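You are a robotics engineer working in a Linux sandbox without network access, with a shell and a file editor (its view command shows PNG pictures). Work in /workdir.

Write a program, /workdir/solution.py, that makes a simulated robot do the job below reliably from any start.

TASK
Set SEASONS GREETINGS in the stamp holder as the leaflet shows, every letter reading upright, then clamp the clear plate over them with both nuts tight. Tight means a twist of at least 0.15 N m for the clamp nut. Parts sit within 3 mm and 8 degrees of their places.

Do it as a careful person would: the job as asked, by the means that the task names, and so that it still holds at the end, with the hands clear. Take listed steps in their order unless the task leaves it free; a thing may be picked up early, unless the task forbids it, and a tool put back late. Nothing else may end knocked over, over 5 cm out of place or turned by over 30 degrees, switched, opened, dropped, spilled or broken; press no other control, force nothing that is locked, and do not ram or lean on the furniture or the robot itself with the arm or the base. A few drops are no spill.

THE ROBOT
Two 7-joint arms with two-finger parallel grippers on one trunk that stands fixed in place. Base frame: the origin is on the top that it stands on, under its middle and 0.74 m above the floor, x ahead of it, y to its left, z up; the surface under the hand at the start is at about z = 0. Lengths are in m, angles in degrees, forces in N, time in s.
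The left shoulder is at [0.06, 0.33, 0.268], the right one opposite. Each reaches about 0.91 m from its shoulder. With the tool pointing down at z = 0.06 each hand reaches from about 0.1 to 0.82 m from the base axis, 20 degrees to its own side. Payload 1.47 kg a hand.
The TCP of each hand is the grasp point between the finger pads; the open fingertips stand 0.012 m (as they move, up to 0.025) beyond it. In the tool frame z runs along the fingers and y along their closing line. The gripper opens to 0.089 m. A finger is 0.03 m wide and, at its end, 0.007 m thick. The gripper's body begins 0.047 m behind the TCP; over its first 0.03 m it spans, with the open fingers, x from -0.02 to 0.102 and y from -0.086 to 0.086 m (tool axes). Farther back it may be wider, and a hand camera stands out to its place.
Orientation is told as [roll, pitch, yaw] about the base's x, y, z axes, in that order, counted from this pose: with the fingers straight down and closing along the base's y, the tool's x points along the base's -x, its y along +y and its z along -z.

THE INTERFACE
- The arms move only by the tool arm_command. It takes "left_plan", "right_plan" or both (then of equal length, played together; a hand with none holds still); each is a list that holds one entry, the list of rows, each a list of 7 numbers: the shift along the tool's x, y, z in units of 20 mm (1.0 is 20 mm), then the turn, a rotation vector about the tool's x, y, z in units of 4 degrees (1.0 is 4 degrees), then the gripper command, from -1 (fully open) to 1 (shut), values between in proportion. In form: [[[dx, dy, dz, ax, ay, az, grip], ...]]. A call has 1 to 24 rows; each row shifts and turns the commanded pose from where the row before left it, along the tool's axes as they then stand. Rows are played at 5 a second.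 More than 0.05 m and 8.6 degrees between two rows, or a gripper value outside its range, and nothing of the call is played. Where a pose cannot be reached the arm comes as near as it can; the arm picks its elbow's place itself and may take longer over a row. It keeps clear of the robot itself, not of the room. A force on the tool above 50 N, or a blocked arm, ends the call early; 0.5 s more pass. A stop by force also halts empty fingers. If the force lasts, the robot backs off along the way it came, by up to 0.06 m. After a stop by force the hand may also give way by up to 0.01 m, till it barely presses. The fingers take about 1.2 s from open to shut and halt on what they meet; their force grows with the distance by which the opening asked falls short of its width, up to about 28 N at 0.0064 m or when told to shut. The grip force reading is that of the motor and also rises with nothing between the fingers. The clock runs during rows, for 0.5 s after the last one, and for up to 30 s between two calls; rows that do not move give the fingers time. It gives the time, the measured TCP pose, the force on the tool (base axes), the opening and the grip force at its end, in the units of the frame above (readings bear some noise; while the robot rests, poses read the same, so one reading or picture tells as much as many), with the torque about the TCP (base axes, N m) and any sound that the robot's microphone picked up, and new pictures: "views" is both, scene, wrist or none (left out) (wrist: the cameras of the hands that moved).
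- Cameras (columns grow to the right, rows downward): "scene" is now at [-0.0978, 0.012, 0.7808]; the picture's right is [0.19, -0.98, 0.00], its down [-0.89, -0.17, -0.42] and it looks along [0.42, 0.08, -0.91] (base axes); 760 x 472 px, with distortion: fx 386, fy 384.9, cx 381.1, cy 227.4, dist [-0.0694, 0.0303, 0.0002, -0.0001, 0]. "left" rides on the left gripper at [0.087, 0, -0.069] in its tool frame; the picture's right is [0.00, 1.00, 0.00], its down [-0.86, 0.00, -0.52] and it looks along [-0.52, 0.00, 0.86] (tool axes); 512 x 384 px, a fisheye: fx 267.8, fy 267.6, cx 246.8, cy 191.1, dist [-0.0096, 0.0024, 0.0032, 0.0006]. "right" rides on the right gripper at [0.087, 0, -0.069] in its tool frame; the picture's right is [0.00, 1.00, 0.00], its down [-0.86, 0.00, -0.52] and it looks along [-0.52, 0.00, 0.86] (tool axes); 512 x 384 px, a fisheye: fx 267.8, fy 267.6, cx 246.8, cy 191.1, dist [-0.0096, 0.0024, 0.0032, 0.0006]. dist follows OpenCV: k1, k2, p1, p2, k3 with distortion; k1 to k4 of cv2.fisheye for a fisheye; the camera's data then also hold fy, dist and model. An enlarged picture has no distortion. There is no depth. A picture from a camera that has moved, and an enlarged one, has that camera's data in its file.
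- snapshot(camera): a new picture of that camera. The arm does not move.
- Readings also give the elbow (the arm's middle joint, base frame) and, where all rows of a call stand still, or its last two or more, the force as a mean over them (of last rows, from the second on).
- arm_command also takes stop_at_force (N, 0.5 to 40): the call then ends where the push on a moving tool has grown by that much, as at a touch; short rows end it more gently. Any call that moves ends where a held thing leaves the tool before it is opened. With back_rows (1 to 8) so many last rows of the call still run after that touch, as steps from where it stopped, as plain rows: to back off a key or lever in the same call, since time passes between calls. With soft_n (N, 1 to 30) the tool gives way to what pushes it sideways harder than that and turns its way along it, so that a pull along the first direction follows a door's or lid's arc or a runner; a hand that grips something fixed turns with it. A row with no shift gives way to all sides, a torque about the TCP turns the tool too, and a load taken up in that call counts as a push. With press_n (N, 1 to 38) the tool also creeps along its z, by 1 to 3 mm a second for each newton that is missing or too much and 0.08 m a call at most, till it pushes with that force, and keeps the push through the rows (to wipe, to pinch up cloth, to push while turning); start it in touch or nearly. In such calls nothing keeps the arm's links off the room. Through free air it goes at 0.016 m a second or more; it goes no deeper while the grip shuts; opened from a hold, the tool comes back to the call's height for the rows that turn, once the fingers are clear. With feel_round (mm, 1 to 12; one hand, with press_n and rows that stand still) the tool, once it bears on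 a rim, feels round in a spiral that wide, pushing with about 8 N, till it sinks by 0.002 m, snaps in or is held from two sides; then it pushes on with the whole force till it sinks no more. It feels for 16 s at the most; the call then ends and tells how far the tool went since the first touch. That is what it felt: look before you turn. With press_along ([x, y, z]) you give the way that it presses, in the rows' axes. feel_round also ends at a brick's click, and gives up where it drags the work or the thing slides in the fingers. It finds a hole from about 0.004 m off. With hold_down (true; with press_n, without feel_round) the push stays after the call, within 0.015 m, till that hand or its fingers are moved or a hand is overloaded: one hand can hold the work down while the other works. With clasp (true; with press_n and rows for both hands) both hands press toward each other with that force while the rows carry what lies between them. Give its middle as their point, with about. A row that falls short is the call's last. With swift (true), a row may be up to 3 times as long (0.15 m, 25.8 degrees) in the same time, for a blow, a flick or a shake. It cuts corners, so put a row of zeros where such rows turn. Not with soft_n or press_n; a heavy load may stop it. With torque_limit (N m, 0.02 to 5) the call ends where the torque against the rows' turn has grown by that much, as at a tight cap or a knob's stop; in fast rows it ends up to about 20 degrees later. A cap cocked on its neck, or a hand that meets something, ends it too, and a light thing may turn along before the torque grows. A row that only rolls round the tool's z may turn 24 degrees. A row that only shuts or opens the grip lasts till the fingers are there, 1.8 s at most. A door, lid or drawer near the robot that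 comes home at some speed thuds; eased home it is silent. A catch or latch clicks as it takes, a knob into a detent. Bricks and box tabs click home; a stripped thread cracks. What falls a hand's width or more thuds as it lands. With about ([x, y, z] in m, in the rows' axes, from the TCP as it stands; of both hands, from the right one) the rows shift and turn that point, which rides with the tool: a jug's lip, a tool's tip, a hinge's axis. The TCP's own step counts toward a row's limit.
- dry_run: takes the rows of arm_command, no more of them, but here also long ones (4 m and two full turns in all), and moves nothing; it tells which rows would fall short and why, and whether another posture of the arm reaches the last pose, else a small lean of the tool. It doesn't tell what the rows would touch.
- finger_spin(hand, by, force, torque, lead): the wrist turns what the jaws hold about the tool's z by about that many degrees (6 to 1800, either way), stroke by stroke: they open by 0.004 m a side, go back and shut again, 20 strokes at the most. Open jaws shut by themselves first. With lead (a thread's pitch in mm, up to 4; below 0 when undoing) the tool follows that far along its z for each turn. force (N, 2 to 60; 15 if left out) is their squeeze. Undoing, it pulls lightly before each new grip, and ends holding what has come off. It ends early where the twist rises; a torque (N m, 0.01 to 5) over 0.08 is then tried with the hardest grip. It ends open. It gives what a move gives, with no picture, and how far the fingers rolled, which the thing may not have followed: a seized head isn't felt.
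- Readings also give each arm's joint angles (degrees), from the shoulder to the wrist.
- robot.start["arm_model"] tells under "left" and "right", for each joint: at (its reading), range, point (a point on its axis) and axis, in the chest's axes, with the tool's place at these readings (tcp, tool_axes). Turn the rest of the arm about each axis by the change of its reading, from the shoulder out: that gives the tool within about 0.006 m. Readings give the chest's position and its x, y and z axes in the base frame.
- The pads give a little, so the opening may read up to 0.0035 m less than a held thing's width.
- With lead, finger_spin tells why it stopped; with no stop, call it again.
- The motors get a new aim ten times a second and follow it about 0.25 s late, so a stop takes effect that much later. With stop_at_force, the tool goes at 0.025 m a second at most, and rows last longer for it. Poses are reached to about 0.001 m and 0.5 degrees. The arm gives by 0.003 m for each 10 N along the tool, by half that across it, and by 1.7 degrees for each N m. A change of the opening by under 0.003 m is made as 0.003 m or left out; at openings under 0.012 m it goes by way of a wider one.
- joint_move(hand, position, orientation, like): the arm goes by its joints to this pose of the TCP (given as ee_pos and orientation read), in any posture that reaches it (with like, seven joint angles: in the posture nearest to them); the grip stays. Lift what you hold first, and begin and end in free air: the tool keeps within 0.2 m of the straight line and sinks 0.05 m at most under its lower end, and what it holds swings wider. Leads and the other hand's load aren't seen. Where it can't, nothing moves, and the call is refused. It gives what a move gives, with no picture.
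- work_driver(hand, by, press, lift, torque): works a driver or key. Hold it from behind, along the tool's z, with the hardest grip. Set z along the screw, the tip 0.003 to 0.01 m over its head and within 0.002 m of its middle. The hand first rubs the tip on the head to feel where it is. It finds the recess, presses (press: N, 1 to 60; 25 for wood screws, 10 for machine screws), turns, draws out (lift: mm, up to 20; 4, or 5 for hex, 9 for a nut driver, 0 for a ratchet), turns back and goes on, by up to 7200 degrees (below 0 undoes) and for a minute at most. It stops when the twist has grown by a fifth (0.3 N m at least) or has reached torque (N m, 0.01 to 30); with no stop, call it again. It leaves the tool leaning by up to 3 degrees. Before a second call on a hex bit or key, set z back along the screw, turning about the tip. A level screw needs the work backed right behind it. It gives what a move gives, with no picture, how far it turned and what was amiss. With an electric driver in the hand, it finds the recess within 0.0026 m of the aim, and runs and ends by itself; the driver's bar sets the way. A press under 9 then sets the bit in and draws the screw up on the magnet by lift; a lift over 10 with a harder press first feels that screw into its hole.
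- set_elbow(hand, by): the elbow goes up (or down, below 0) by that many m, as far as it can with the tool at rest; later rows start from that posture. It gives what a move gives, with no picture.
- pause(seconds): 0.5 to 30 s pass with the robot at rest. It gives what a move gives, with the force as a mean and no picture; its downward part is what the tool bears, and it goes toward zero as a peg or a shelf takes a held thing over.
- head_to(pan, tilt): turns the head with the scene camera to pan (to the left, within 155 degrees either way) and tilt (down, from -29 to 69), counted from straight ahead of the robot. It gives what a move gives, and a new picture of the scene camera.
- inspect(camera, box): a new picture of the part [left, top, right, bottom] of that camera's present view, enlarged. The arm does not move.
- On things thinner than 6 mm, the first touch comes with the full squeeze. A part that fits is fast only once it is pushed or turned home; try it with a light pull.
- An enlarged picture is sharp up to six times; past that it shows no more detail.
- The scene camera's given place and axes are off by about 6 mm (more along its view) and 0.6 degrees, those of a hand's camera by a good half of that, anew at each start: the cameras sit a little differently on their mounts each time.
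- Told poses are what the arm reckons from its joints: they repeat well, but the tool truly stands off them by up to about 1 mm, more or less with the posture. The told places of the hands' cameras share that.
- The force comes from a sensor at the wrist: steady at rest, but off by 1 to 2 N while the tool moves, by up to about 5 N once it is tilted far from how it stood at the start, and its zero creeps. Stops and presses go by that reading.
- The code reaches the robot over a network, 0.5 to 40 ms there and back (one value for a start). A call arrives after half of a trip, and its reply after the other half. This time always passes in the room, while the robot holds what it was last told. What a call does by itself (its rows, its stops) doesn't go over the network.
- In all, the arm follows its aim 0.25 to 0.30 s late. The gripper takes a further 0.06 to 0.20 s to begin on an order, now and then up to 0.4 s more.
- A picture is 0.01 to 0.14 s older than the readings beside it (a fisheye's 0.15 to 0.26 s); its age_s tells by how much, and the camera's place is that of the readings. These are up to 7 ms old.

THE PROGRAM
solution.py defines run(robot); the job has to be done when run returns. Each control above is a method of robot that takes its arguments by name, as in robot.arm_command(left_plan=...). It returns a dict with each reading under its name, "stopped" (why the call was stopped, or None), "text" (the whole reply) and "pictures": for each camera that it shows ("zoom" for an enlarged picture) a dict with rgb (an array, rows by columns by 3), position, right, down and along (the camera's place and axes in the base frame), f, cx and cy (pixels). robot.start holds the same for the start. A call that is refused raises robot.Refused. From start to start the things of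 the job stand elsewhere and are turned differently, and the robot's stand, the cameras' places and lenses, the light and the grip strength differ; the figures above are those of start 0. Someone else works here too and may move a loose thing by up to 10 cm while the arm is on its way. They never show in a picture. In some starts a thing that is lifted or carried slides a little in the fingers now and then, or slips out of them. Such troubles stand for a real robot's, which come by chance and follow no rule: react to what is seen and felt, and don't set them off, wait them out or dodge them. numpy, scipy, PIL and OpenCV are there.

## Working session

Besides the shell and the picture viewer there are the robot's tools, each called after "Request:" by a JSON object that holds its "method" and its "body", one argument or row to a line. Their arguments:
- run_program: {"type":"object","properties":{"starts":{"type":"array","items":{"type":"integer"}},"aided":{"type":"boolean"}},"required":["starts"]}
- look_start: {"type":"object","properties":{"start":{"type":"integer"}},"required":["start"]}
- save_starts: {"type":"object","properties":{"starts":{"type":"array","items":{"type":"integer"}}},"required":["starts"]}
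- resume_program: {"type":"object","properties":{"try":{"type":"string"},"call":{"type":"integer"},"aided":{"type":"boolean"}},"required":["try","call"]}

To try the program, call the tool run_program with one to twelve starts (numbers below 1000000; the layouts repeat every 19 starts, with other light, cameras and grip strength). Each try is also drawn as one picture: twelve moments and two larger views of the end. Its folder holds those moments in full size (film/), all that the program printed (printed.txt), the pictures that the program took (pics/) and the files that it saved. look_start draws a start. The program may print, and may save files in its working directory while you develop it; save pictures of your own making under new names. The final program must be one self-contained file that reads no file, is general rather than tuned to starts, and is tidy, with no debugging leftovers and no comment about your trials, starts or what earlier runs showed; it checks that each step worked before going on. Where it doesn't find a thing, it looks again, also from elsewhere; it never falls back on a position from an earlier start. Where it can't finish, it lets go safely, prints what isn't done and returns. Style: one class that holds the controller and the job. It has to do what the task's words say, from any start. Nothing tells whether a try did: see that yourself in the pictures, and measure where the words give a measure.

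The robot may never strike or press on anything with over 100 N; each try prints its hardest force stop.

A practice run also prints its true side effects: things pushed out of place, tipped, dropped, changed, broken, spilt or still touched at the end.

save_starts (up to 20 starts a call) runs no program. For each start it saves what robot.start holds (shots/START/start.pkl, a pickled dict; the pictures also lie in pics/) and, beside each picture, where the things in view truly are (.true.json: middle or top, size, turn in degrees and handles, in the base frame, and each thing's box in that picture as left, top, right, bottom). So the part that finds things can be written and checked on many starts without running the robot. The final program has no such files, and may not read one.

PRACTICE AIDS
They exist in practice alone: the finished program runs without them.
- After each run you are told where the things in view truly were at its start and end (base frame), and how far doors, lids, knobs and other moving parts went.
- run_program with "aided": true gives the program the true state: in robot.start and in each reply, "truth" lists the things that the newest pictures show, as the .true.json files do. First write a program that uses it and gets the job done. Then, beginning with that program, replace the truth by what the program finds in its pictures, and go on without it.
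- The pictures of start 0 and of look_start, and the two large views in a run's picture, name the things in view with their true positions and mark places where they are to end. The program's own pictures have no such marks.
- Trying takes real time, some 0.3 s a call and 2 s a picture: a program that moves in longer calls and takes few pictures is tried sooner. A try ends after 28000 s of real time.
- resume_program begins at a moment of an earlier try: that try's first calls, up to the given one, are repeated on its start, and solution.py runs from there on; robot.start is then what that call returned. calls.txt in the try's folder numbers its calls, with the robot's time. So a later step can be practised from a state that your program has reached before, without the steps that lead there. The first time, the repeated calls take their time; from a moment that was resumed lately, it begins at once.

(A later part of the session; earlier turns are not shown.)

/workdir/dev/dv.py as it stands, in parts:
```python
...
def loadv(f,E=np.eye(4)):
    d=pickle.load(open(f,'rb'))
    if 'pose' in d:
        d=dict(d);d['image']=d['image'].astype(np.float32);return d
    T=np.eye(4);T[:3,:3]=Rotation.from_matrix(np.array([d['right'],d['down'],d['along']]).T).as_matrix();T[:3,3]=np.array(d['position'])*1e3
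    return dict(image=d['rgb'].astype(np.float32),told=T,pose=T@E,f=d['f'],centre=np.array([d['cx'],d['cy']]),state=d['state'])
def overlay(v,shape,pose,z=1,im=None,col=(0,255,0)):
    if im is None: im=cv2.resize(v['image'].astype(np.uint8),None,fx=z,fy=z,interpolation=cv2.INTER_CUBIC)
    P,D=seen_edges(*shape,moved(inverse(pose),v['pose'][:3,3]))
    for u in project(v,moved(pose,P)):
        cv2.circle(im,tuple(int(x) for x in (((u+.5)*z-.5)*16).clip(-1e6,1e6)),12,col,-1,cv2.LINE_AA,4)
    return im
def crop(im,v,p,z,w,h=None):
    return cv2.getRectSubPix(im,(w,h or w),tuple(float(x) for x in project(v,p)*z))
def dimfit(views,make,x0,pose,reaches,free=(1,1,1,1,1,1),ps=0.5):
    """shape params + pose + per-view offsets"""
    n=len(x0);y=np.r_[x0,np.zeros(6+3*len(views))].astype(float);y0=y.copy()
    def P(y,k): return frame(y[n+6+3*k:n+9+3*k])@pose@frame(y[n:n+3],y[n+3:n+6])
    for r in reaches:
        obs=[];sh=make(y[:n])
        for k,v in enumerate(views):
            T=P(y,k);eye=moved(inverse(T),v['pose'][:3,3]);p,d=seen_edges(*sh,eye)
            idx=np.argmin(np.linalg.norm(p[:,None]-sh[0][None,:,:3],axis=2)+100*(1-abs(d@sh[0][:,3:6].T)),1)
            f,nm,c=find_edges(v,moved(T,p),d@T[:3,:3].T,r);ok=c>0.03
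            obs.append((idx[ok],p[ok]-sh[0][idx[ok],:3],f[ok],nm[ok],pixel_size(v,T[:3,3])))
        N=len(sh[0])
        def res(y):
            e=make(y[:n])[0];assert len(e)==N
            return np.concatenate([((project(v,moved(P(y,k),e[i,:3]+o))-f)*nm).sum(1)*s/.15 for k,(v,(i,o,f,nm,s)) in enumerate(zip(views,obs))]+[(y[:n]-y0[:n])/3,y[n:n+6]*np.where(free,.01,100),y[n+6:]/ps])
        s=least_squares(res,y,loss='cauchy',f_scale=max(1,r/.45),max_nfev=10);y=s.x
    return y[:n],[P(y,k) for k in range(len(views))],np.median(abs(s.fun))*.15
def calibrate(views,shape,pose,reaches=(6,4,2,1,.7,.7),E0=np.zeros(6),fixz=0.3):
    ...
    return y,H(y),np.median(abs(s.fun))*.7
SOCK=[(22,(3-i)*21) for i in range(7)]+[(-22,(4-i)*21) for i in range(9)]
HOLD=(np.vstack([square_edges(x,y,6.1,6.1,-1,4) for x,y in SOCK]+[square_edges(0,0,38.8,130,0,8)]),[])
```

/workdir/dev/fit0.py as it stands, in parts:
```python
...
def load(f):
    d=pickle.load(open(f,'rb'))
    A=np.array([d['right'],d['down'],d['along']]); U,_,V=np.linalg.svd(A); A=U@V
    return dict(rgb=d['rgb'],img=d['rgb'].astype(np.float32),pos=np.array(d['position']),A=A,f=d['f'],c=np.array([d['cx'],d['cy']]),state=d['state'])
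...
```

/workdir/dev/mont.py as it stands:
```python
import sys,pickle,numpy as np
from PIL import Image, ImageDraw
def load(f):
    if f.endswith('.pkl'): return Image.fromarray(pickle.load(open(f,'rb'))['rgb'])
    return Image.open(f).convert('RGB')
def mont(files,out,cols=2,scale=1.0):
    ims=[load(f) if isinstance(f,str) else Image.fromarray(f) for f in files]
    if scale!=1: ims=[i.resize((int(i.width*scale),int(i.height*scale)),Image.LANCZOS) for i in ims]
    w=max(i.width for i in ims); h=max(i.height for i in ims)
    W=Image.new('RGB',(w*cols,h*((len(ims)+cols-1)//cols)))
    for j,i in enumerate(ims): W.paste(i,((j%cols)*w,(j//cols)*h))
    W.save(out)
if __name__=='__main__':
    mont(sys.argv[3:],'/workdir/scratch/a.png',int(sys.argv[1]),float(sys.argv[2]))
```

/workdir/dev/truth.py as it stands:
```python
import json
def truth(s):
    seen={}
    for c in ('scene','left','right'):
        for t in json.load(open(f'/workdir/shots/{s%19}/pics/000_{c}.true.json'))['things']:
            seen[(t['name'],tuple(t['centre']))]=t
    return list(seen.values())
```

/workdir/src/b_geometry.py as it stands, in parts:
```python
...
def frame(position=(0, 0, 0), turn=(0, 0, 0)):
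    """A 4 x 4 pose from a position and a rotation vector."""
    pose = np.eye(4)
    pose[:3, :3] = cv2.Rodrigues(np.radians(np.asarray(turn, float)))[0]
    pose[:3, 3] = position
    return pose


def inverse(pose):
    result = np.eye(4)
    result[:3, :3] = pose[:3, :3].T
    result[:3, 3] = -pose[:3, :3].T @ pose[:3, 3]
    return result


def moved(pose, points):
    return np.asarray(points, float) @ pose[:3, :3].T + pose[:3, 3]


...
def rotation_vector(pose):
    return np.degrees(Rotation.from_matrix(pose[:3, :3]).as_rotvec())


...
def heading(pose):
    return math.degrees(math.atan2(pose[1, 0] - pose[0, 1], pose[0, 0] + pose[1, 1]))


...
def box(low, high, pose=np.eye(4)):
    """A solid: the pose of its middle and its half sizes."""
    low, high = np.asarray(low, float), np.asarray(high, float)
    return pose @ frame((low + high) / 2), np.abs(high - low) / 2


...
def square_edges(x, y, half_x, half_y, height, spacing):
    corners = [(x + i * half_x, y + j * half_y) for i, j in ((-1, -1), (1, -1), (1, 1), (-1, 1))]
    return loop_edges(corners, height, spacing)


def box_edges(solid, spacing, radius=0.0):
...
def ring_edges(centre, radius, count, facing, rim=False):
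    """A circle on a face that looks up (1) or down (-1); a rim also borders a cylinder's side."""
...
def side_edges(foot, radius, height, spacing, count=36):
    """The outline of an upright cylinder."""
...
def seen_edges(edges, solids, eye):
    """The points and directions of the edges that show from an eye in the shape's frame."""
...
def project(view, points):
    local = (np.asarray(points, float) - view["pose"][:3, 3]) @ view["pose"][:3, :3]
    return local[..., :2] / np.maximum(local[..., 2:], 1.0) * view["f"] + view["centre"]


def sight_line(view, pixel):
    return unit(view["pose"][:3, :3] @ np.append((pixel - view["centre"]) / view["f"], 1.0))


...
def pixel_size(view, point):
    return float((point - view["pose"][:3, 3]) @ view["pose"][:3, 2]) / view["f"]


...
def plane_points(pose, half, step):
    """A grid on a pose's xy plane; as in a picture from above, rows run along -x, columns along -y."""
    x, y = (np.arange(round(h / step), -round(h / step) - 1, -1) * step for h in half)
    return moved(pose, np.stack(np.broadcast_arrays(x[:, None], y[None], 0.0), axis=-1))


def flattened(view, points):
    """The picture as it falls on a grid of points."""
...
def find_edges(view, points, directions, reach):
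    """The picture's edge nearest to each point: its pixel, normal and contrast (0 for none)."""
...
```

View /workdir/scratch/a.png

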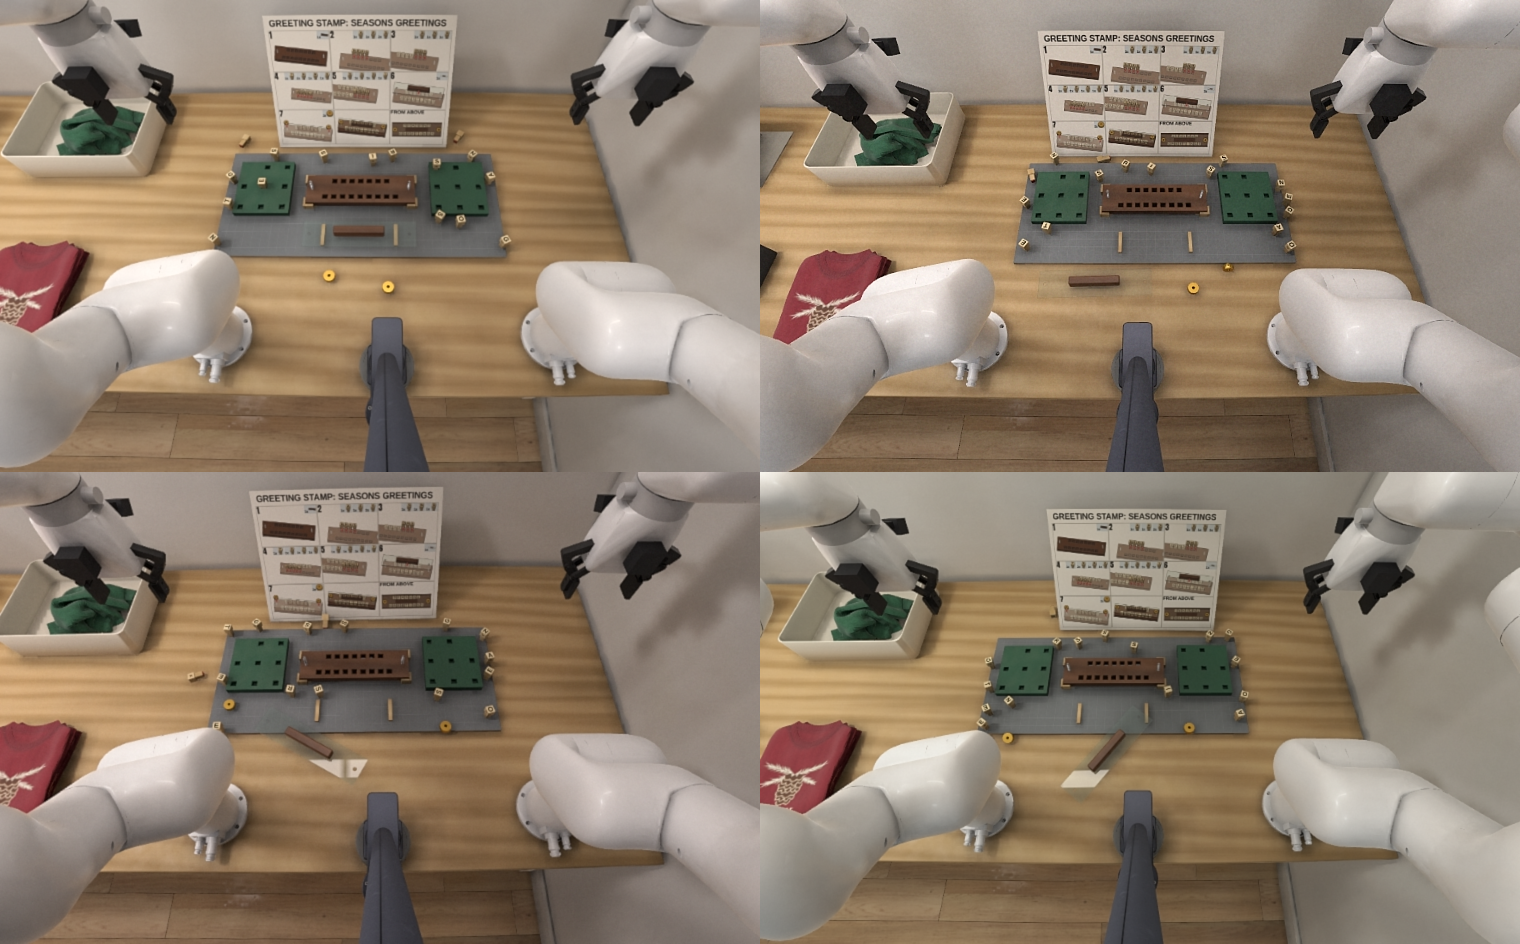

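```bash
cd /workdir; python3 dev/mont.py 4 0.75 runs/007_start0/{stud0,stud1,nut0,nut1,nut2,plate0,plate1,rack0,leafa,leafb,rh0,rh1}.pkl
```

```text
(no output)
```

View /workdir/scratch/a.png

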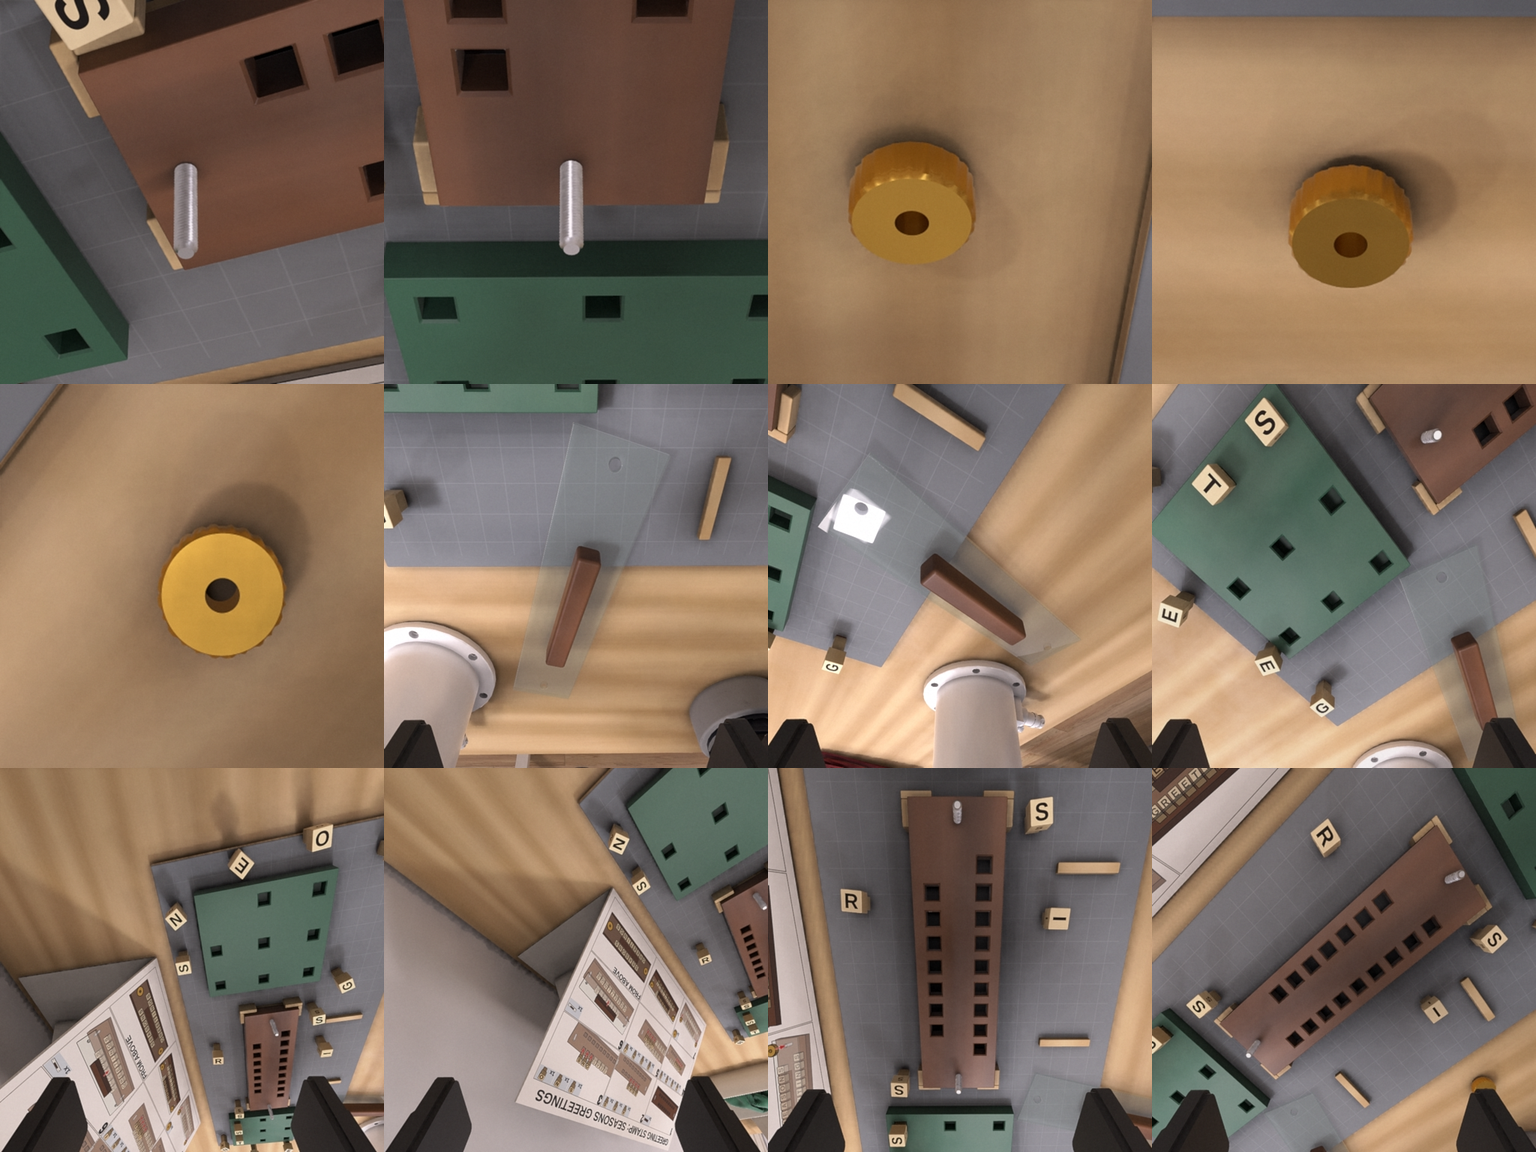

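```bash
cd /workdir; python3 - <<'E'
s=open('dev/dv.py').read()
s=s.replace("""        N=len(sh[0])
        def res(y):
            e=make(y[:n])[0];assert len(e)==N
""","""        yb=y[:n].copy();Jx=np.array([(make(yb+1e-5*np.eye(n)[i])[0]-sh[0])[:,:3]/1e-5 for i in range(n)])
        def res(y):
            e=sh[0][:,:3]+np.tensordot(y[:n]-yb,Jx,1)
""")
s+='''
def triang(views,pix):
    A=np.zeros((3,3));b=np.zeros(3)
    for v,u in zip(views,pix):
        d=sight_line(v,np.array(u,float));M=np.eye(3)-np.outer(d,d);A+=M;b+=M@v['pose'][:3,3]
    return np.linalg.solve(A,b)
def onz(v,u,z):
    d=sight_line(v,np.array(u,float));e=v['pose'][:3,3];return e+d*(z-e[2])/d[2]
'''
open('dev/dv.py','w').write(s)
E
cat > dev/m10.py <<'E'
import sys;sys.path.insert(0,'/workdir/dev')
from dv import *
d='/workdir/runs/007_start0/';d4='/workdir/runs/004_start0/'
E=np.load('/workdir/scratch/ER.npy');EL=np.load('/workdir/scratch/EL.npy');ims=[]
def peg(x):
    h=box((-x[0],-x[0],-x[1]),(x[0],x[0],x[1]));s=box((-x[2],-x[2],-x[3]),(x[2],x[2],-x[1]+1))
    return np.vstack([box_edges(h,2,x[4]),box_edges(s,2.05,x[5])]),[h,s]
for nm,idx,p,a in(('pegI',range(5),(259,-30,37),-1),('pegS',[1,3,4],(280.5,-101,37),7),('pegR',[0,1,2],(423,-43,37),-5)):
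    vs=[loadv(d4+nm+'%d.pkl'%i,E) for i in idx]
    for rr in (0.3,0.8):
        x,Ts,e=dimfit(vs,lambda x:peg([*x,rr,.3]),[8.25,8,5.7,26],frame(p,(0,0,a)),(2,1.5,1,.6,.4),free=(1,1,1,0,0,1),ps=.4);print(nm,rr,x,round(e,3),Ts[0][:3,3])
ims+= [crop(overlay(v,peg([*x,rr,.3]),T),v,T[:3,3],1,384) for v,T in zip(vs[:2],Ts)]
vs=[loadv(d+'nut%d.pkl'%i,E) for i in range(3)]
c=triang(vs,[(192,297),(264,326),(296,281)]);print('nut top',c)
def nut(x): return np.vstack([ring_edges(np.zeros(3),x[0],40,1,True),ring_edges(np.zeros(3),x[1],16,1),ring_edges(np.array([0,0,-x[2]]),x[3],40,-1,True)[:,:],side_edges((0,0,-x[2]),x[3],x[2],2)]),[]
x,Ts,e=dimfit(vs,nut,[12.5,3.5,11,13],frame(c),(2,1.5,1,.6,.4),free=(1,1,1,0,0,0));print('nut',x,e,Ts[0][:3,3])
ims+= [crop(overlay(v,nut(x),T),v,T[:3,3],1,384) for v,T in zip(vs[:2],Ts)]
vs=[loadv(d+'stud%d.pkl'%i,E) for i in range(2)]
print('stud tip',triang(vs,[(249,334),(250,330)]),'foot',triang(vs,[(247,228),(248,224)]))
vs=[loadv(d+'rh%d.pkl'%i,E) for i in range(5)]+vs
def st(x): return np.vstack([HOLD[0]]+[np.vstack([side_edges((0,s*x[0],0),x[1],x[2]-.8,2),ring_edges(np.array([0,s*x[0],x[2]]),x[1]-.7,16,1)]) for s in(1,-1)]),[]
x,Ts,e=dimfit(vs,st,[115,3,33],frame((340,10,33)),(2,1.5,1,.6,.4),free=(1,1,1,0,0,1));print('stud',x,e,Ts[0][:3,3])
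ims+= [overlay(v,st(x),T)[50:434,50:434] for v,T in zip(vs[-2:],Ts[-2:])]
mont(ims,'/workdir/scratch/a.png',3)
E
python3 dev/m10.py
```

```text
pegI 0.3 [ 8.48  8.11  5.77 26.87] 0.079 [259.24 -29.4   40.1 ]
pegI 0.8 [ 8.56  8.27  5.75 26.54] 0.075 [259.83 -29.41  39.54]
pegS 0.3 [ 8.55  8.09  5.42 27.35] 0.098 [ 279.53 -102.23   37.24]
pegS 0.8 [ 8.21  8.32  5.44 26.51] 0.105 [ 279.57 -102.23   36.56]
pegR 0.3 [ 8.42  8.13  5.73 28.24] 0.071 [422.73 -42.96  39.58]
pegR 0.8 [ 8.53  8.29  5.74 28.22] 0.07 [422.72 -42.91  39.51]
nut top [132.33 -22.51  14.28]
nut [12.41  3.49  9.87 13.17] 0.02890708620754212 [133.09 -22.3   14.03]
stud tip [340.88 -99.12  62.81] foot [340.83 -99.26  32.77]
stud [115.46   3.2   30.63] 0.1487819845215006 [340.94   9.95  32.83]
```

View /workdir/scratch/a.png

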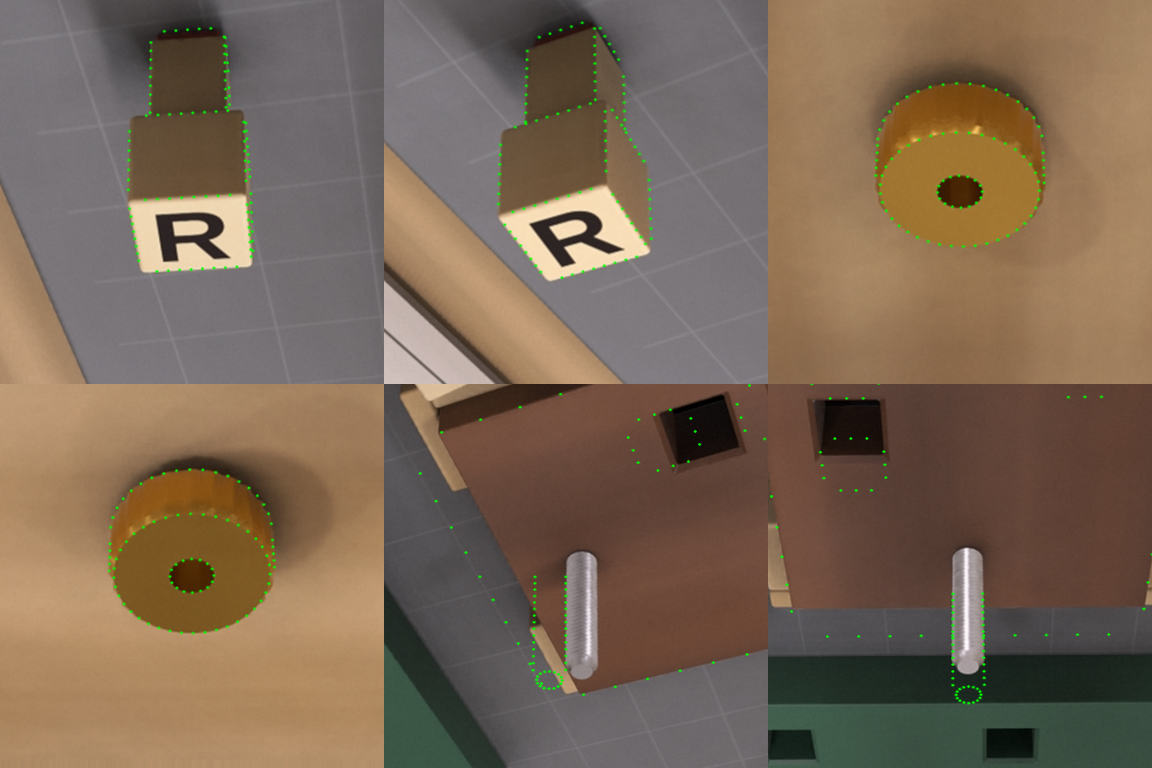

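```bash
cd /workdir; cat > dev/m11.py <<'E'
import sys;sys.path.insert(0,'/workdir/dev')
from dv import *
d='/workdir/runs/007_start0/';d4='/workdir/runs/004_start0/'
E=np.load('/workdir/scratch/ER.npy');print(E[:3,3],rotation_vector(E));ims=[]
vs=[loadv(d+'rh%d.pkl'%i,E) for i in range(5)]+[loadv(d4+'holder%d.pkl'%i,E) for i in (0,4,8)]
for v in vs:
    g=plane_points(frame((340,10,33)),(50,145),.4);im=flattened(v,g).astype(np.uint8)
    for x,y in SOCK: cv2.circle(im,(int((145-y)/.4),int((50-x)/.4)),2,(0,255,0),-1)
    cv2.rectangle(im,(int(15/.4),int(11.2/.4)),(int(275/.4),int(88.8/.4)),(0,255,0),1)
    ims.append(im)
mont(ims,'/workdir/scratch/a.png',2)
E
python3 dev/m11.py; python3 dev/m9.py 2>&1 | head -14
```

```text
[ 2.77  4.04 -8.69] [-0.04 -0.27  0.98]
[ 2.77  4.04 -8.69 -0.04 -0.27  0.98] [339.83  10.07  32.64] -0.88 0.26 offs 1.0927863894198373
[[-1.09  0.11 -0.1 ]
 [ 0.2  -0.01  0.2 ]
 [-0.01 -0.07 -0.07]
 [-0.02  0.33  0.  ]
 [ 0.07 -0.98  0.09]]
[ 2.11  2.98 -9.18 -0.24  0.18  0.05] [340.4    9.85  32.98] 0.1 0.26 offs 0.06790931783686684
[ 1.75  2.87 -9.13 -0.23  0.24  0.07] [340.3    9.77  32.94] 0.1 0.29 offs 0.1921156350104467
[ 0.74  2.88 -7.73  0.03  0.3   0.31] [339.91  10.18  32.6 ] -0.05 0.22 offs 1.1350209378645677
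[ -4.04   2.68 -12.3   -0.06   1.03  -0.72] [339.6    9.66  32.21] 1.39 0.28 offs 0.33040623358000576
holder [ 22.06  20.95   6.12  -0.96  38.79 129.8 ] 0.14682654229971925
pegI 0.3 [ 8.48  8.11  5.77 26.87] 0.079 [259.24 -29.4   40.1 ]
pegI 0.8 [ 8.56  8.27  5.75 26.54] 0.075 [259.83 -29.41  39.54]
pegS 0.3 [ 8.55  8.09  5.42 27.35] 0.098 [ 279.53 -102.23   37.24]
```

View /workdir/scratch/a.png

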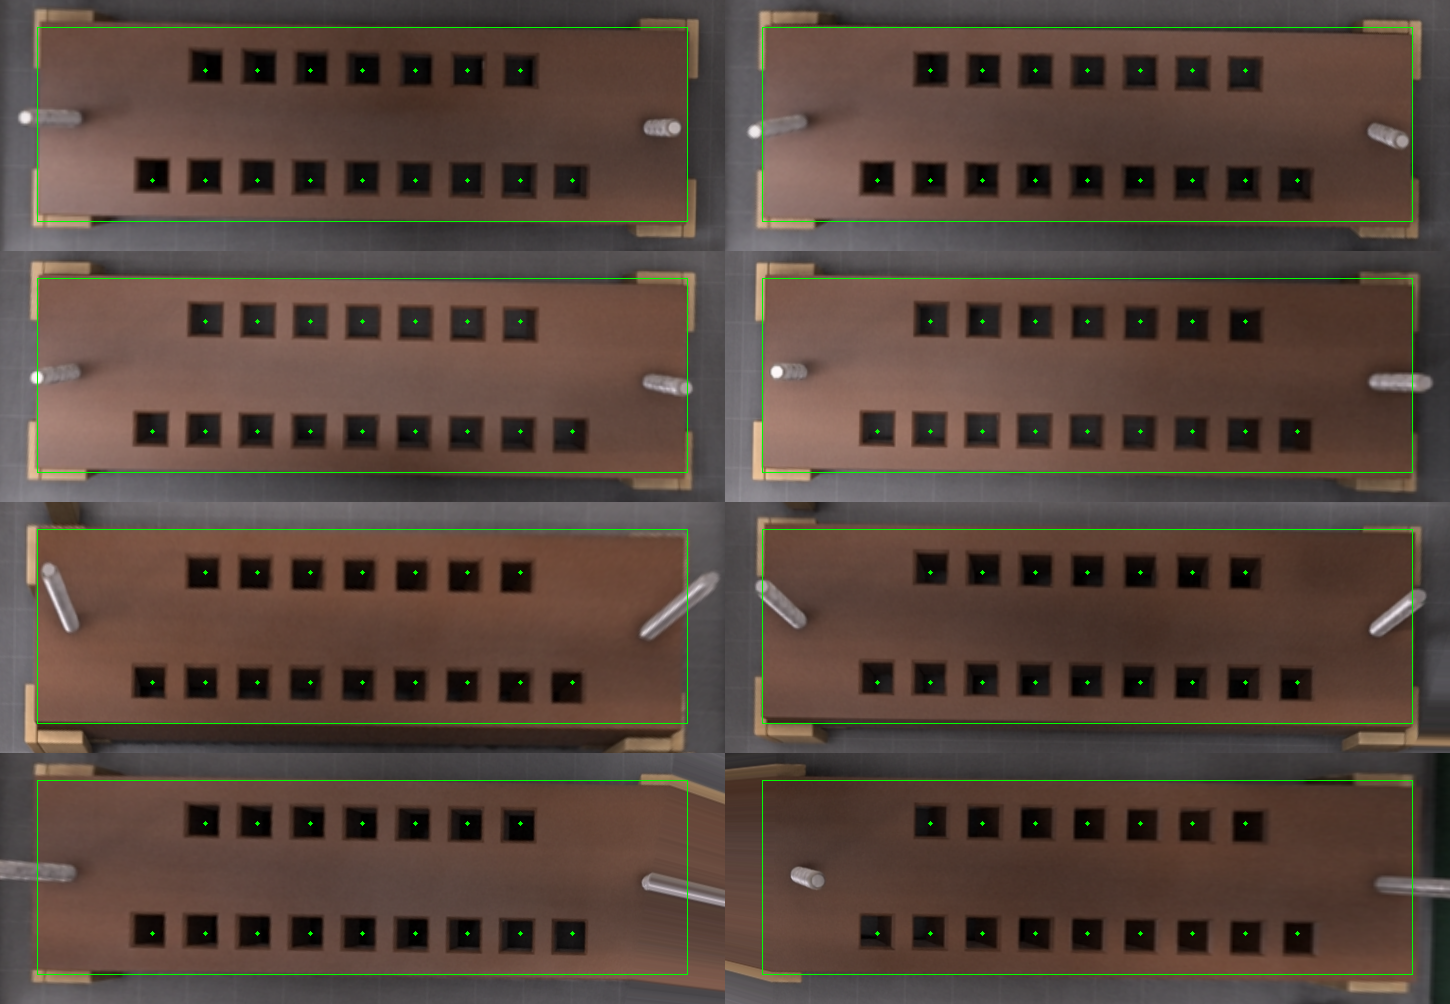

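```bash
cd /workdir; sed -n '/^def run/,$p' runs/007_start0/solution.py; grep -n -i "inspect" runs/007_start0/calls.txt | cut -c1-170 | head -30; python3 - <<'E'
import pickle,numpy as np
for n in ('stud0','stud1','nut0','rh0'):
    d=pickle.load(open(f'/workdir/runs/007_start0/{n}.pkl','rb'));print(n,{k:np.round(v,4).tolist() if not isinstance(v,str) else v for k,v in d.items() if k not in('rgb','state')},d['state']['right_ee_pos'],d['state']['right_orientation'],d['state']['right_ft_force'],d['state']['right_joint angles'])
E
```

```text
def run(robot):
    b=B(robot); b.st['scene0']=robot.start['pictures']['scene']
    b.jm('left',[0.33,0.39,0.34],rz(180)@DOWN)
    H=[0.34,0.01,0.033]
    for i,(y,t,d) in enumerate([(90,10,.27),(140,10,.27),(180,15,.27),(-90,10,.27),(-20,-15,.27)]):
        b.jlook('right',H,rz(y)@ry(t)@DOWN,d,0.55,'rh%d'%i)
    for n,p in (('I',(.259,-.03)),('S',(.28,-.101)),('G',(.254,-.151)),('R',(.423,-.043)),('A',(.233,-.286)),('O',(.306,-.309)),('E',(.374,-.301)),('N',(.442,-.265))):
        b.jlook('right',[*p,.045],rz(-60)@ry(15)@DOWN,0.21,0.15,'g'+n)
    b.jlook('right',[0.44,-0.2,0.03],rz(80)@ry(-10)@DOWN,0.33,0.6,'leafa')
    b.jlook('right',[0.56,-0.2,0.1],rz(50)@ry(-25)@DOWN,0.36,0.6,'leafb')
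    b.jlook('right',[0.34,-0.1,0.04],rz(-20)@ry(-25)@DOWN,0.25,0.2,'stud0')
    b.jlook('right',[0.34,-0.1,0.04],rz(-90)@ry(-25)@DOWN,0.25,0.2,'stud1')
    for i,(y,t) in enumerate([(-90,-25),(180,-20),(130,10)]):
        b.jlook('right',[0.14,-0.02,0.005],rz(y)@ry(t)@DOWN,0.24,0.16,'nut%d'%i)
    for i,(y,t) in enumerate([(180,-10),(120,-20),(90,15)]):
        b.jlook('right',[0.165,0.185,0.01],rz(y)@ry(t)@DOWN,0.28,0.5,'plate%d'%i)
    b.jlook('right',[0.3,0.22,0.02],rz(140)@ry(0)@DOWN,0.27,0.5,'rack0')
    b.jlook('right',[0.405,0.235,0.049],rz(100)@ry(15)@DOWN,0.21,0.15,'gT')
    b.jm('right',[0.33,-0.34,0.34],rz(180)@DOWN)
    b.szoom([0.55,0.0,0.1],0.25,'leafs')
    b.szoom([0.52,0.68,0.05],0.2,'tub')
3:3 9.9 s inspect
5:5 11.6 s inspect
7:7 13.0 s inspect
9:9 16.1 s inspect
11:11 17.6 s inspect
13:13 19.1 s inspect
15:15 20.2 s inspect
17:17 21.1 s inspect
19:19 22.8 s inspect
21:21 24.5 s inspect
23:23 25.8 s inspect
25:25 27.0 s inspect
27:27 28.0 s inspect
29:29 33.3 s inspect
31:31 34.4 s inspect
33:33 38.9 s inspect
35:35 40.7 s inspect
37:37 42.1 s inspect
39:39 43.9 s inspect
41:41 46.5 s inspect
43:43 48.7 s inspect
45:45 50.3 s inspect
47:47 52.0 s inspect
49:49 54.9 s inspect
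50:50 55.0 s inspect
stud0 {'position': [0.1765, -0.0406, 0.2194], 'right': [0.3386, 0.941, -0.0027], 'down': [0.5219, -0.1853, 0.8327], 'along': [0.7829, -0.2833, -0.5538], 'f': 1228.6, 'cx': 254.9, 'cy': 528.8, 'age_s': 0.215} [0.2777, -0.0777, 0.1934] [-0.1, -25.2, -19.7] [0.1, 0.2, -0.3] [62.1, -27.3, 1.4, 151.8, -29.7, 56.3, -80.0]
stud1 {'position': [0.3406, 0.0744, 0.2203], 'right': [1.0, -0.0004, 0.0038], 'down': [-0.0034, -0.558, 0.8298], 'along': [0.0018, -0.8298, -0.558], 'f': 1218.7, 'cx': 262.3, 'cy': 521.6, 'age_s': 0.202} [0.3403, -0.0338, 0.1936] [0.2, -24.9, -90.1] [-0.2, 0.3, 0.7] [52.3, 6.1, 2.5, 114.6, -14.6, 80.3, -30.0]
nut0 {'position': [0.1396, 0.1473, 0.178], 'right': [1.0, 0.0021, 0.0033], 'down': [-0.0016, -0.5577, 0.83], 'along': [0.0036, -0.83, -0.5577], 'f': 1544.8, 'cx': 254.3, 'cy': 589.3, 'age_s': 0.219} [0.1394, 0.0391, 0.1512] [0.1, -24.9, -90.0] [-0.1, 0.2, 0.1] [77.1, 7.6, 3.4, 119.5, -4.7, 77.6, -7.5]
rh0 {'position': [0.3401, -0.032, 0.3], 'right': [-1.0, -0.0015, -0.0007], 'down': [-0.0017, 0.9337, 0.358], 'along': [0.0, 0.358, -0.9337], 'f': 391.1, 'cx': 257.7, 'cy': 352.1, 'age_s': 0.2} [0.3397, 0.0407, 0.2163] [0.0, 10.1, 90.1] [0.2, 0.2, 0.1] [53.8, 6.1, 2.0, 110.3, -6.2, 72.0, 148.0]
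```

```bash
cd /workdir; tail -c 1500 runs/007_start0/printed.txt; cat > dev/m11.py <<'E'
import sys;sys.path.insert(0,'/workdir/dev')
from dv import *
d='/workdir/runs/007_start0/';d4='/workdir/runs/004_start0/'
E=frame((1.75,2.87,-9.13),(-.23,.24,.07));ims=[];np.save('/workdir/scratch/ER.npy',E)
vs=[loadv(d+'%s.pkl'%i,E) for i in ('rh4','leafa','leafb','stud0','stud1','rack0','leafs')]
vs[-1]['pose']=vs[-1]['told']
for v in vs:
    g=plane_points(frame((340,10,33)),(50,175),.5);im=flattened(v,g).astype(np.uint8)
    for x,y in SOCK+[(0,115),(0,-115)]: cv2.circle(im,(int((175-y)/.5),int((50-x)/.5)),2,(0,255,0),-1)
    cv2.rectangle(im,(int(45/.5),int(11.2/.5)),(int(305/.5),int(88.8/.5)),(0,255,0),1)
    ims.append(im)
mont(ims,'/workdir/scratch/a.png',2)
E
python3 dev/m11.py
```

```text
refused plate2
refused gT
```

View /workdir/scratch/a.png

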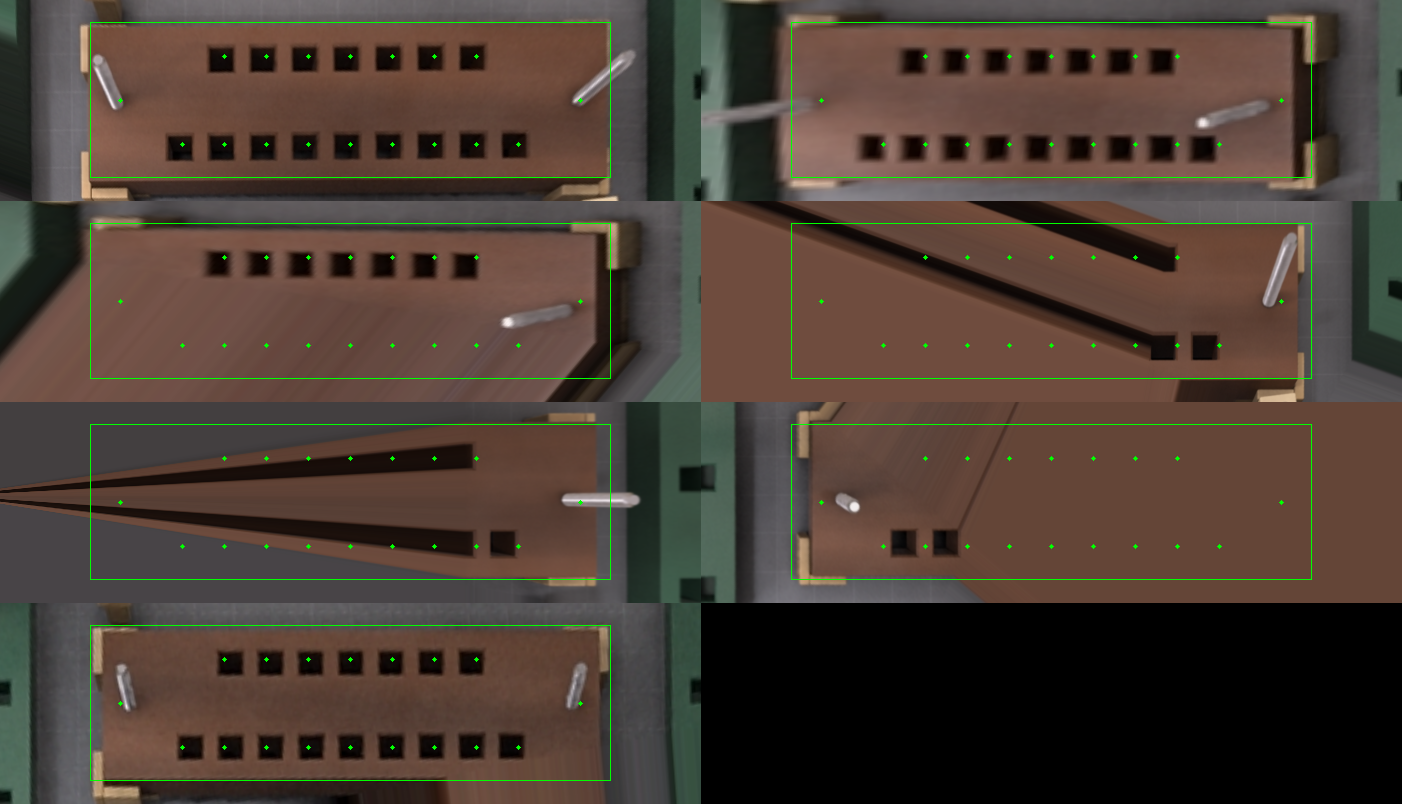

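```bash
cd /workdir; cat > dev/m12.py <<'E'
import sys;sys.path.insert(0,'/workdir/dev')
from dv import *
from truth import truth
d='/workdir/runs/007_start0/';d4='/workdir/runs/004_start0/'
vs=[loadv(d+'%s.pkl'%i) for i in ('rh0','rh1','rh2','rh3','rh4','leafa','leafb','stud0','stud1','rack0')]+[loadv(d4+'holder%d.pkl'%i) for i in range(11)]
def mk(x):
    return np.vstack([square_edges(a/22*x[0],b/21*x[1],x[2],x[2],x[3],4) for a,b in SOCK]+[square_edges(0,0,x[4],x[5],0,8)]+[np.vstack([side_edges((0,s*x[6],0),x[7],x[8]-.8,4),ring_edges(np.array([0,s*x[6],x[8]]),x[7]-.7,12,1)]) for s in(1,-1)]),[]
x0=np.array([21,20,5.85,-1,37,124,110,3,30.]);n=len(x0)
for fw in (1e-5,.03):
  y=np.r_[x0,1.5,2.5,3,0,0,0, 0,0,0,0, 0, np.zeros(3*len(vs))]
  def st(y,k): return dict(vs[k],f=vs[k]['f']*(1+y[n+10]),pose=frame(y[n+11+3*k:n+14+3*k])@vs[k]['told']@frame(y[n:n+3],y[n+3:n+6]))
  def H(y): return frame((340,10,33))@frame(y[n+6:n+9],(0,0,y[n+9]))
  for r in (5,4,3,2,1.3,1,.7):
    sh=mk(y[:n]);yb=y[:n].copy();Jx=np.array([(mk(yb+1e-5*np.eye(n)[i])[0]-sh[0])[:,:3]/1e-5 for i in range(n)]);obs=[]
    for k in range(len(vs)):
        v=st(y,k);T=H(y);p,dd=seen_edges(*sh,moved(inverse(T),v['pose'][:3,3]))
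        idx=np.argmin(np.linalg.norm(p[:,None]-sh[0][None,:,:3],axis=2)+100*(1-abs(dd@sh[0][:,3:6].T)),1)
        f,nm,c=find_edges(v,moved(T,p),dd@T[:3,:3].T,r);ok=c>.03;obs.append((idx[ok],f[ok],nm[ok],pixel_size(v,T[:3,3])))
    def res(y):
        e=moved(H(y),sh[0][:,:3]+np.tensordot(y[:n]-yb,Jx,1))
        return np.concatenate([((project(st(y,k),e[i])-f)*nm).sum(1)*s/.3 for k,(i,f,nm,s) in enumerate(obs)]+[(y[:n]-x0)/3,y[n:n+3]/5,y[n+3:n+6]/.5,[y[n+10]/fw],y[n+11:]/.15])
    s=least_squares(res,y,loss='soft_l1',max_nfev=8,x_scale='jac');y=s.x
  print('dims',y[:n],'\nE',y[n:n+6],'H',H(y)[:3,3],y[n+9],'f',round(y[n+10],4),np.median(abs(s.fun))*.3,'offs',np.abs(y[n+11:].reshape(-1,3)).max(1))
  if fw<.01: np.save('/workdir/scratch/ER.npy',frame(y[n:n+3],y[n+3:n+6]))
E
python3 dev/m12.py; python3 -c "
import sys;sys.path.insert(0,'dev')
from truth import truth
for t in truth(0): print(t)" | cut -c1-220 | head -5
```

```text
dims [ 21.    19.99   5.76  -0.85  36.97 123.85 110.     2.98  29.47] 
E [ 0.52  0.53  4.86 -0.05  0.35  0.23] H [340.31  10.42  32.06] 0.033869573379677546 f -0.0 0.13105977855653578 offs [0.78 0.57 0.35 0.48 0.53 1.9  4.01 0.2  0.42 0.4  0.23 0.15 0.26 0.07 0.44 1.22 0.29 0.11 0.57 0.97 0.19]
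dims [ 21.01  20.     5.76  -0.88  36.99 123.92 110.04   2.98  29.49] 
E [ 0.54  0.64  5.47 -0.03  0.34  0.24] H [340.31  10.4   32.04] 0.023871462370856765 f -0.003 0.1315863987899829 offs [0.76 0.55 0.32 0.49 0.54 1.82 4.48 0.27 0.44 0.47 0.22 0.2  0.19 0.09 0.37 1.4  0.31 0.1  0.55 0.97 0.2 ]
{'name': 'peg letter s', 'centre': [0.399, 0.128, 0.028], 'size': [0.016, 0.016, 0.035], 'yaw': -3.0, 'tilt': 0, 'foot_top_z': [0.01, 0.045], 'box': [441, 110, 462, 126]}
{'name': 'peg letter e', 'centre': [0.293, 0.307, 0.028], 'size': [0.016, 0.016, 0.035], 'yaw': 160.0, 'tilt': 0, 'foot_top_z': [0.01, 0.045], 'box': [512, 67, 530, 88]}
{'name': 'peg letter a', 'centre': [0.233, -0.286, 0.028], 'size': [0.016, 0.016, 0.035], 'yaw': 174.0, 'tilt': 0, 'foot_top_z': [0.01, 0.045], 'box': [168, -33, 190, -14]}
{'name': 'peg letter s', 'centre': [0.405, 0.187, 0.032], 'size': [0.016, 0.016, 0.035], 'yaw': -90.0, 'tilt': 0, 'foot_top_z': [0.014, 0.049], 'box': [467, 119, 484, 133]}
{'name': 'peg letter o', 'centre': [0.306, -0.309, 0.028], 'size': [0.016, 0.016, 0.035], 'yaw': 4.0, 'tilt': 0, 'foot_top_z': [0.01, 0.045], 'box': [152, 23, 174, 40]}
```

```bash
cd /workdir; python3 - <<'E'
s=open('dev/dv.py').read()
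s=s.replace("SOCK=[(22,(3-i)*21) for i in range(7)]+[(-22,(4-i)*21) for i in range(9)]","SOCK=[(21,(3-i)*20) for i in range(7)]+[(-21,(4-i)*20) for i in range(9)]").replace("square_edges(x,y,6.1,6.1,-1,4)","square_edges(x,y,5.76,5.76,-.9,4)").replace("square_edges(0,0,38.8,130,0,8)","square_edges(0,0,37,124,0,8)")
open('dev/dv.py','w').write(s)
E
cat > dev/m13.py <<'E'
import sys;sys.path.insert(0,'/workdir/dev')
from dv import *
d='/workdir/runs/007_start0/';d4='/workdir/runs/004_start0/'
E=np.load('/workdir/scratch/ER.npy');ims=[]
vs=[loadv(d4+'lholder%d.pkl'%i) for i in range(4)]
y,H,e=calibrate(vs,HOLD,frame((340,10,32.3)),reaches=(8,8,6,4,2,1,.7,.7));print('left',y[:6],H[:3,3],round(heading(H),2),round(e,2),'offs',np.abs(y[10:]).max());EL=frame(y[:3],y[3:6]);np.save('/workdir/scratch/EL.npy',EL)
def peg(x):
    h=box((-x[0],-x[0],-x[1]),(x[0],x[0],x[1]));s=box((-x[2],-x[2],-x[3]),(x[2],x[2],-x[1]+1))
    return np.vstack([box_edges(h,2,x[4]),box_edges(s,2.05,x[5])]),[h,s]
for nm,idx,p,a in(('pegI',range(5),(259,-30,37),-1),('pegS',[1,3,4],(280.5,-101,37),7),('pegR',[0,1,2],(423,-43,37),-5)):
    vs=[loadv(d4+nm+'%d.pkl'%i,E) for i in idx]
    for rr in (0.3,0.8):
        x,Ts,e=dimfit(vs,lambda x:peg([*x,rr,.3]),[8,8,5.5,26],frame(p,(0,0,a)),(2,1.5,1,.6,.4),free=(1,1,1,0,0,1),ps=.4);print(nm,rr,x,round(e,3),Ts[0][:3,3])
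ims+= [crop(overlay(v,peg([*x,rr,.3]),T),v,T[:3,3],1,384) for v,T in zip(vs[:1],Ts)]
vs=[loadv(d+'nut%d.pkl'%i,E) for i in range(3)]
c=triang(vs,[(192,297),(264,326),(296,281)]);print('nut top',c)
def nut(x): return np.vstack([ring_edges(np.zeros(3),x[0],40,1,True),ring_edges(np.zeros(3),x[1],16,1),ring_edges(np.array([0,0,-x[2]]),x[3],40,-1,True)[:,:],side_edges((0,0,-x[2]),x[3],x[2],2)]),[]
x,Ts,e=dimfit(vs,nut,[12,3.3,10,12.5],frame(c),(2,1.5,1,.6,.4),free=(1,1,1,0,0,0));print('nut',x,e,Ts[0][:3,3])
vs=[loadv(d+'stud%d.pkl'%i,E) for i in range(2)]
print('stud tip',triang(vs,[(249,334),(250,330)]),'foot',triang(vs,[(247,228),(248,224)]))
mont([d4+'plate%d.pkl'%i for i in range(6)],'/workdir/scratch/a.png',3)
E
python3 dev/m13.py
```

```text
left [-3.81  0.8   0.97 -0.04  1.02 -0.75] [340.1    9.87  31.88] 1.42 0.26 offs 0.32081788452975074
pegI 0.3 [ 8.04  7.66  5.47 25.04] 0.054 [259.44 -29.41  37.47]
pegI 0.8 [ 8.1   7.82  5.45 24.97] 0.078 [259.69 -29.41  37.15]
pegS 0.3 [ 8.04  7.63  5.44 26.19] 0.072 [280.21 -99.59  38.24]
pegS 0.8 [ 8.16  7.78  5.44 26.18] 0.075 [280.29 -99.66  38.17]
pegR 0.3 [ 7.99  7.68  5.44 26.74] 0.051 [422.87 -43.01  37.15]
pegR 0.8 [ 8.08  7.85  5.43 26.71] 0.071 [422.87 -42.94  37.04]
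nut top [132.91 -22.42  13.19]
nut [11.74  3.29  9.39 12.41] 0.029404335896737643 [133.29 -22.18  13.07]
stud tip [340.8  -99.25  60.98] foot [340.65 -99.46  32.51]
```

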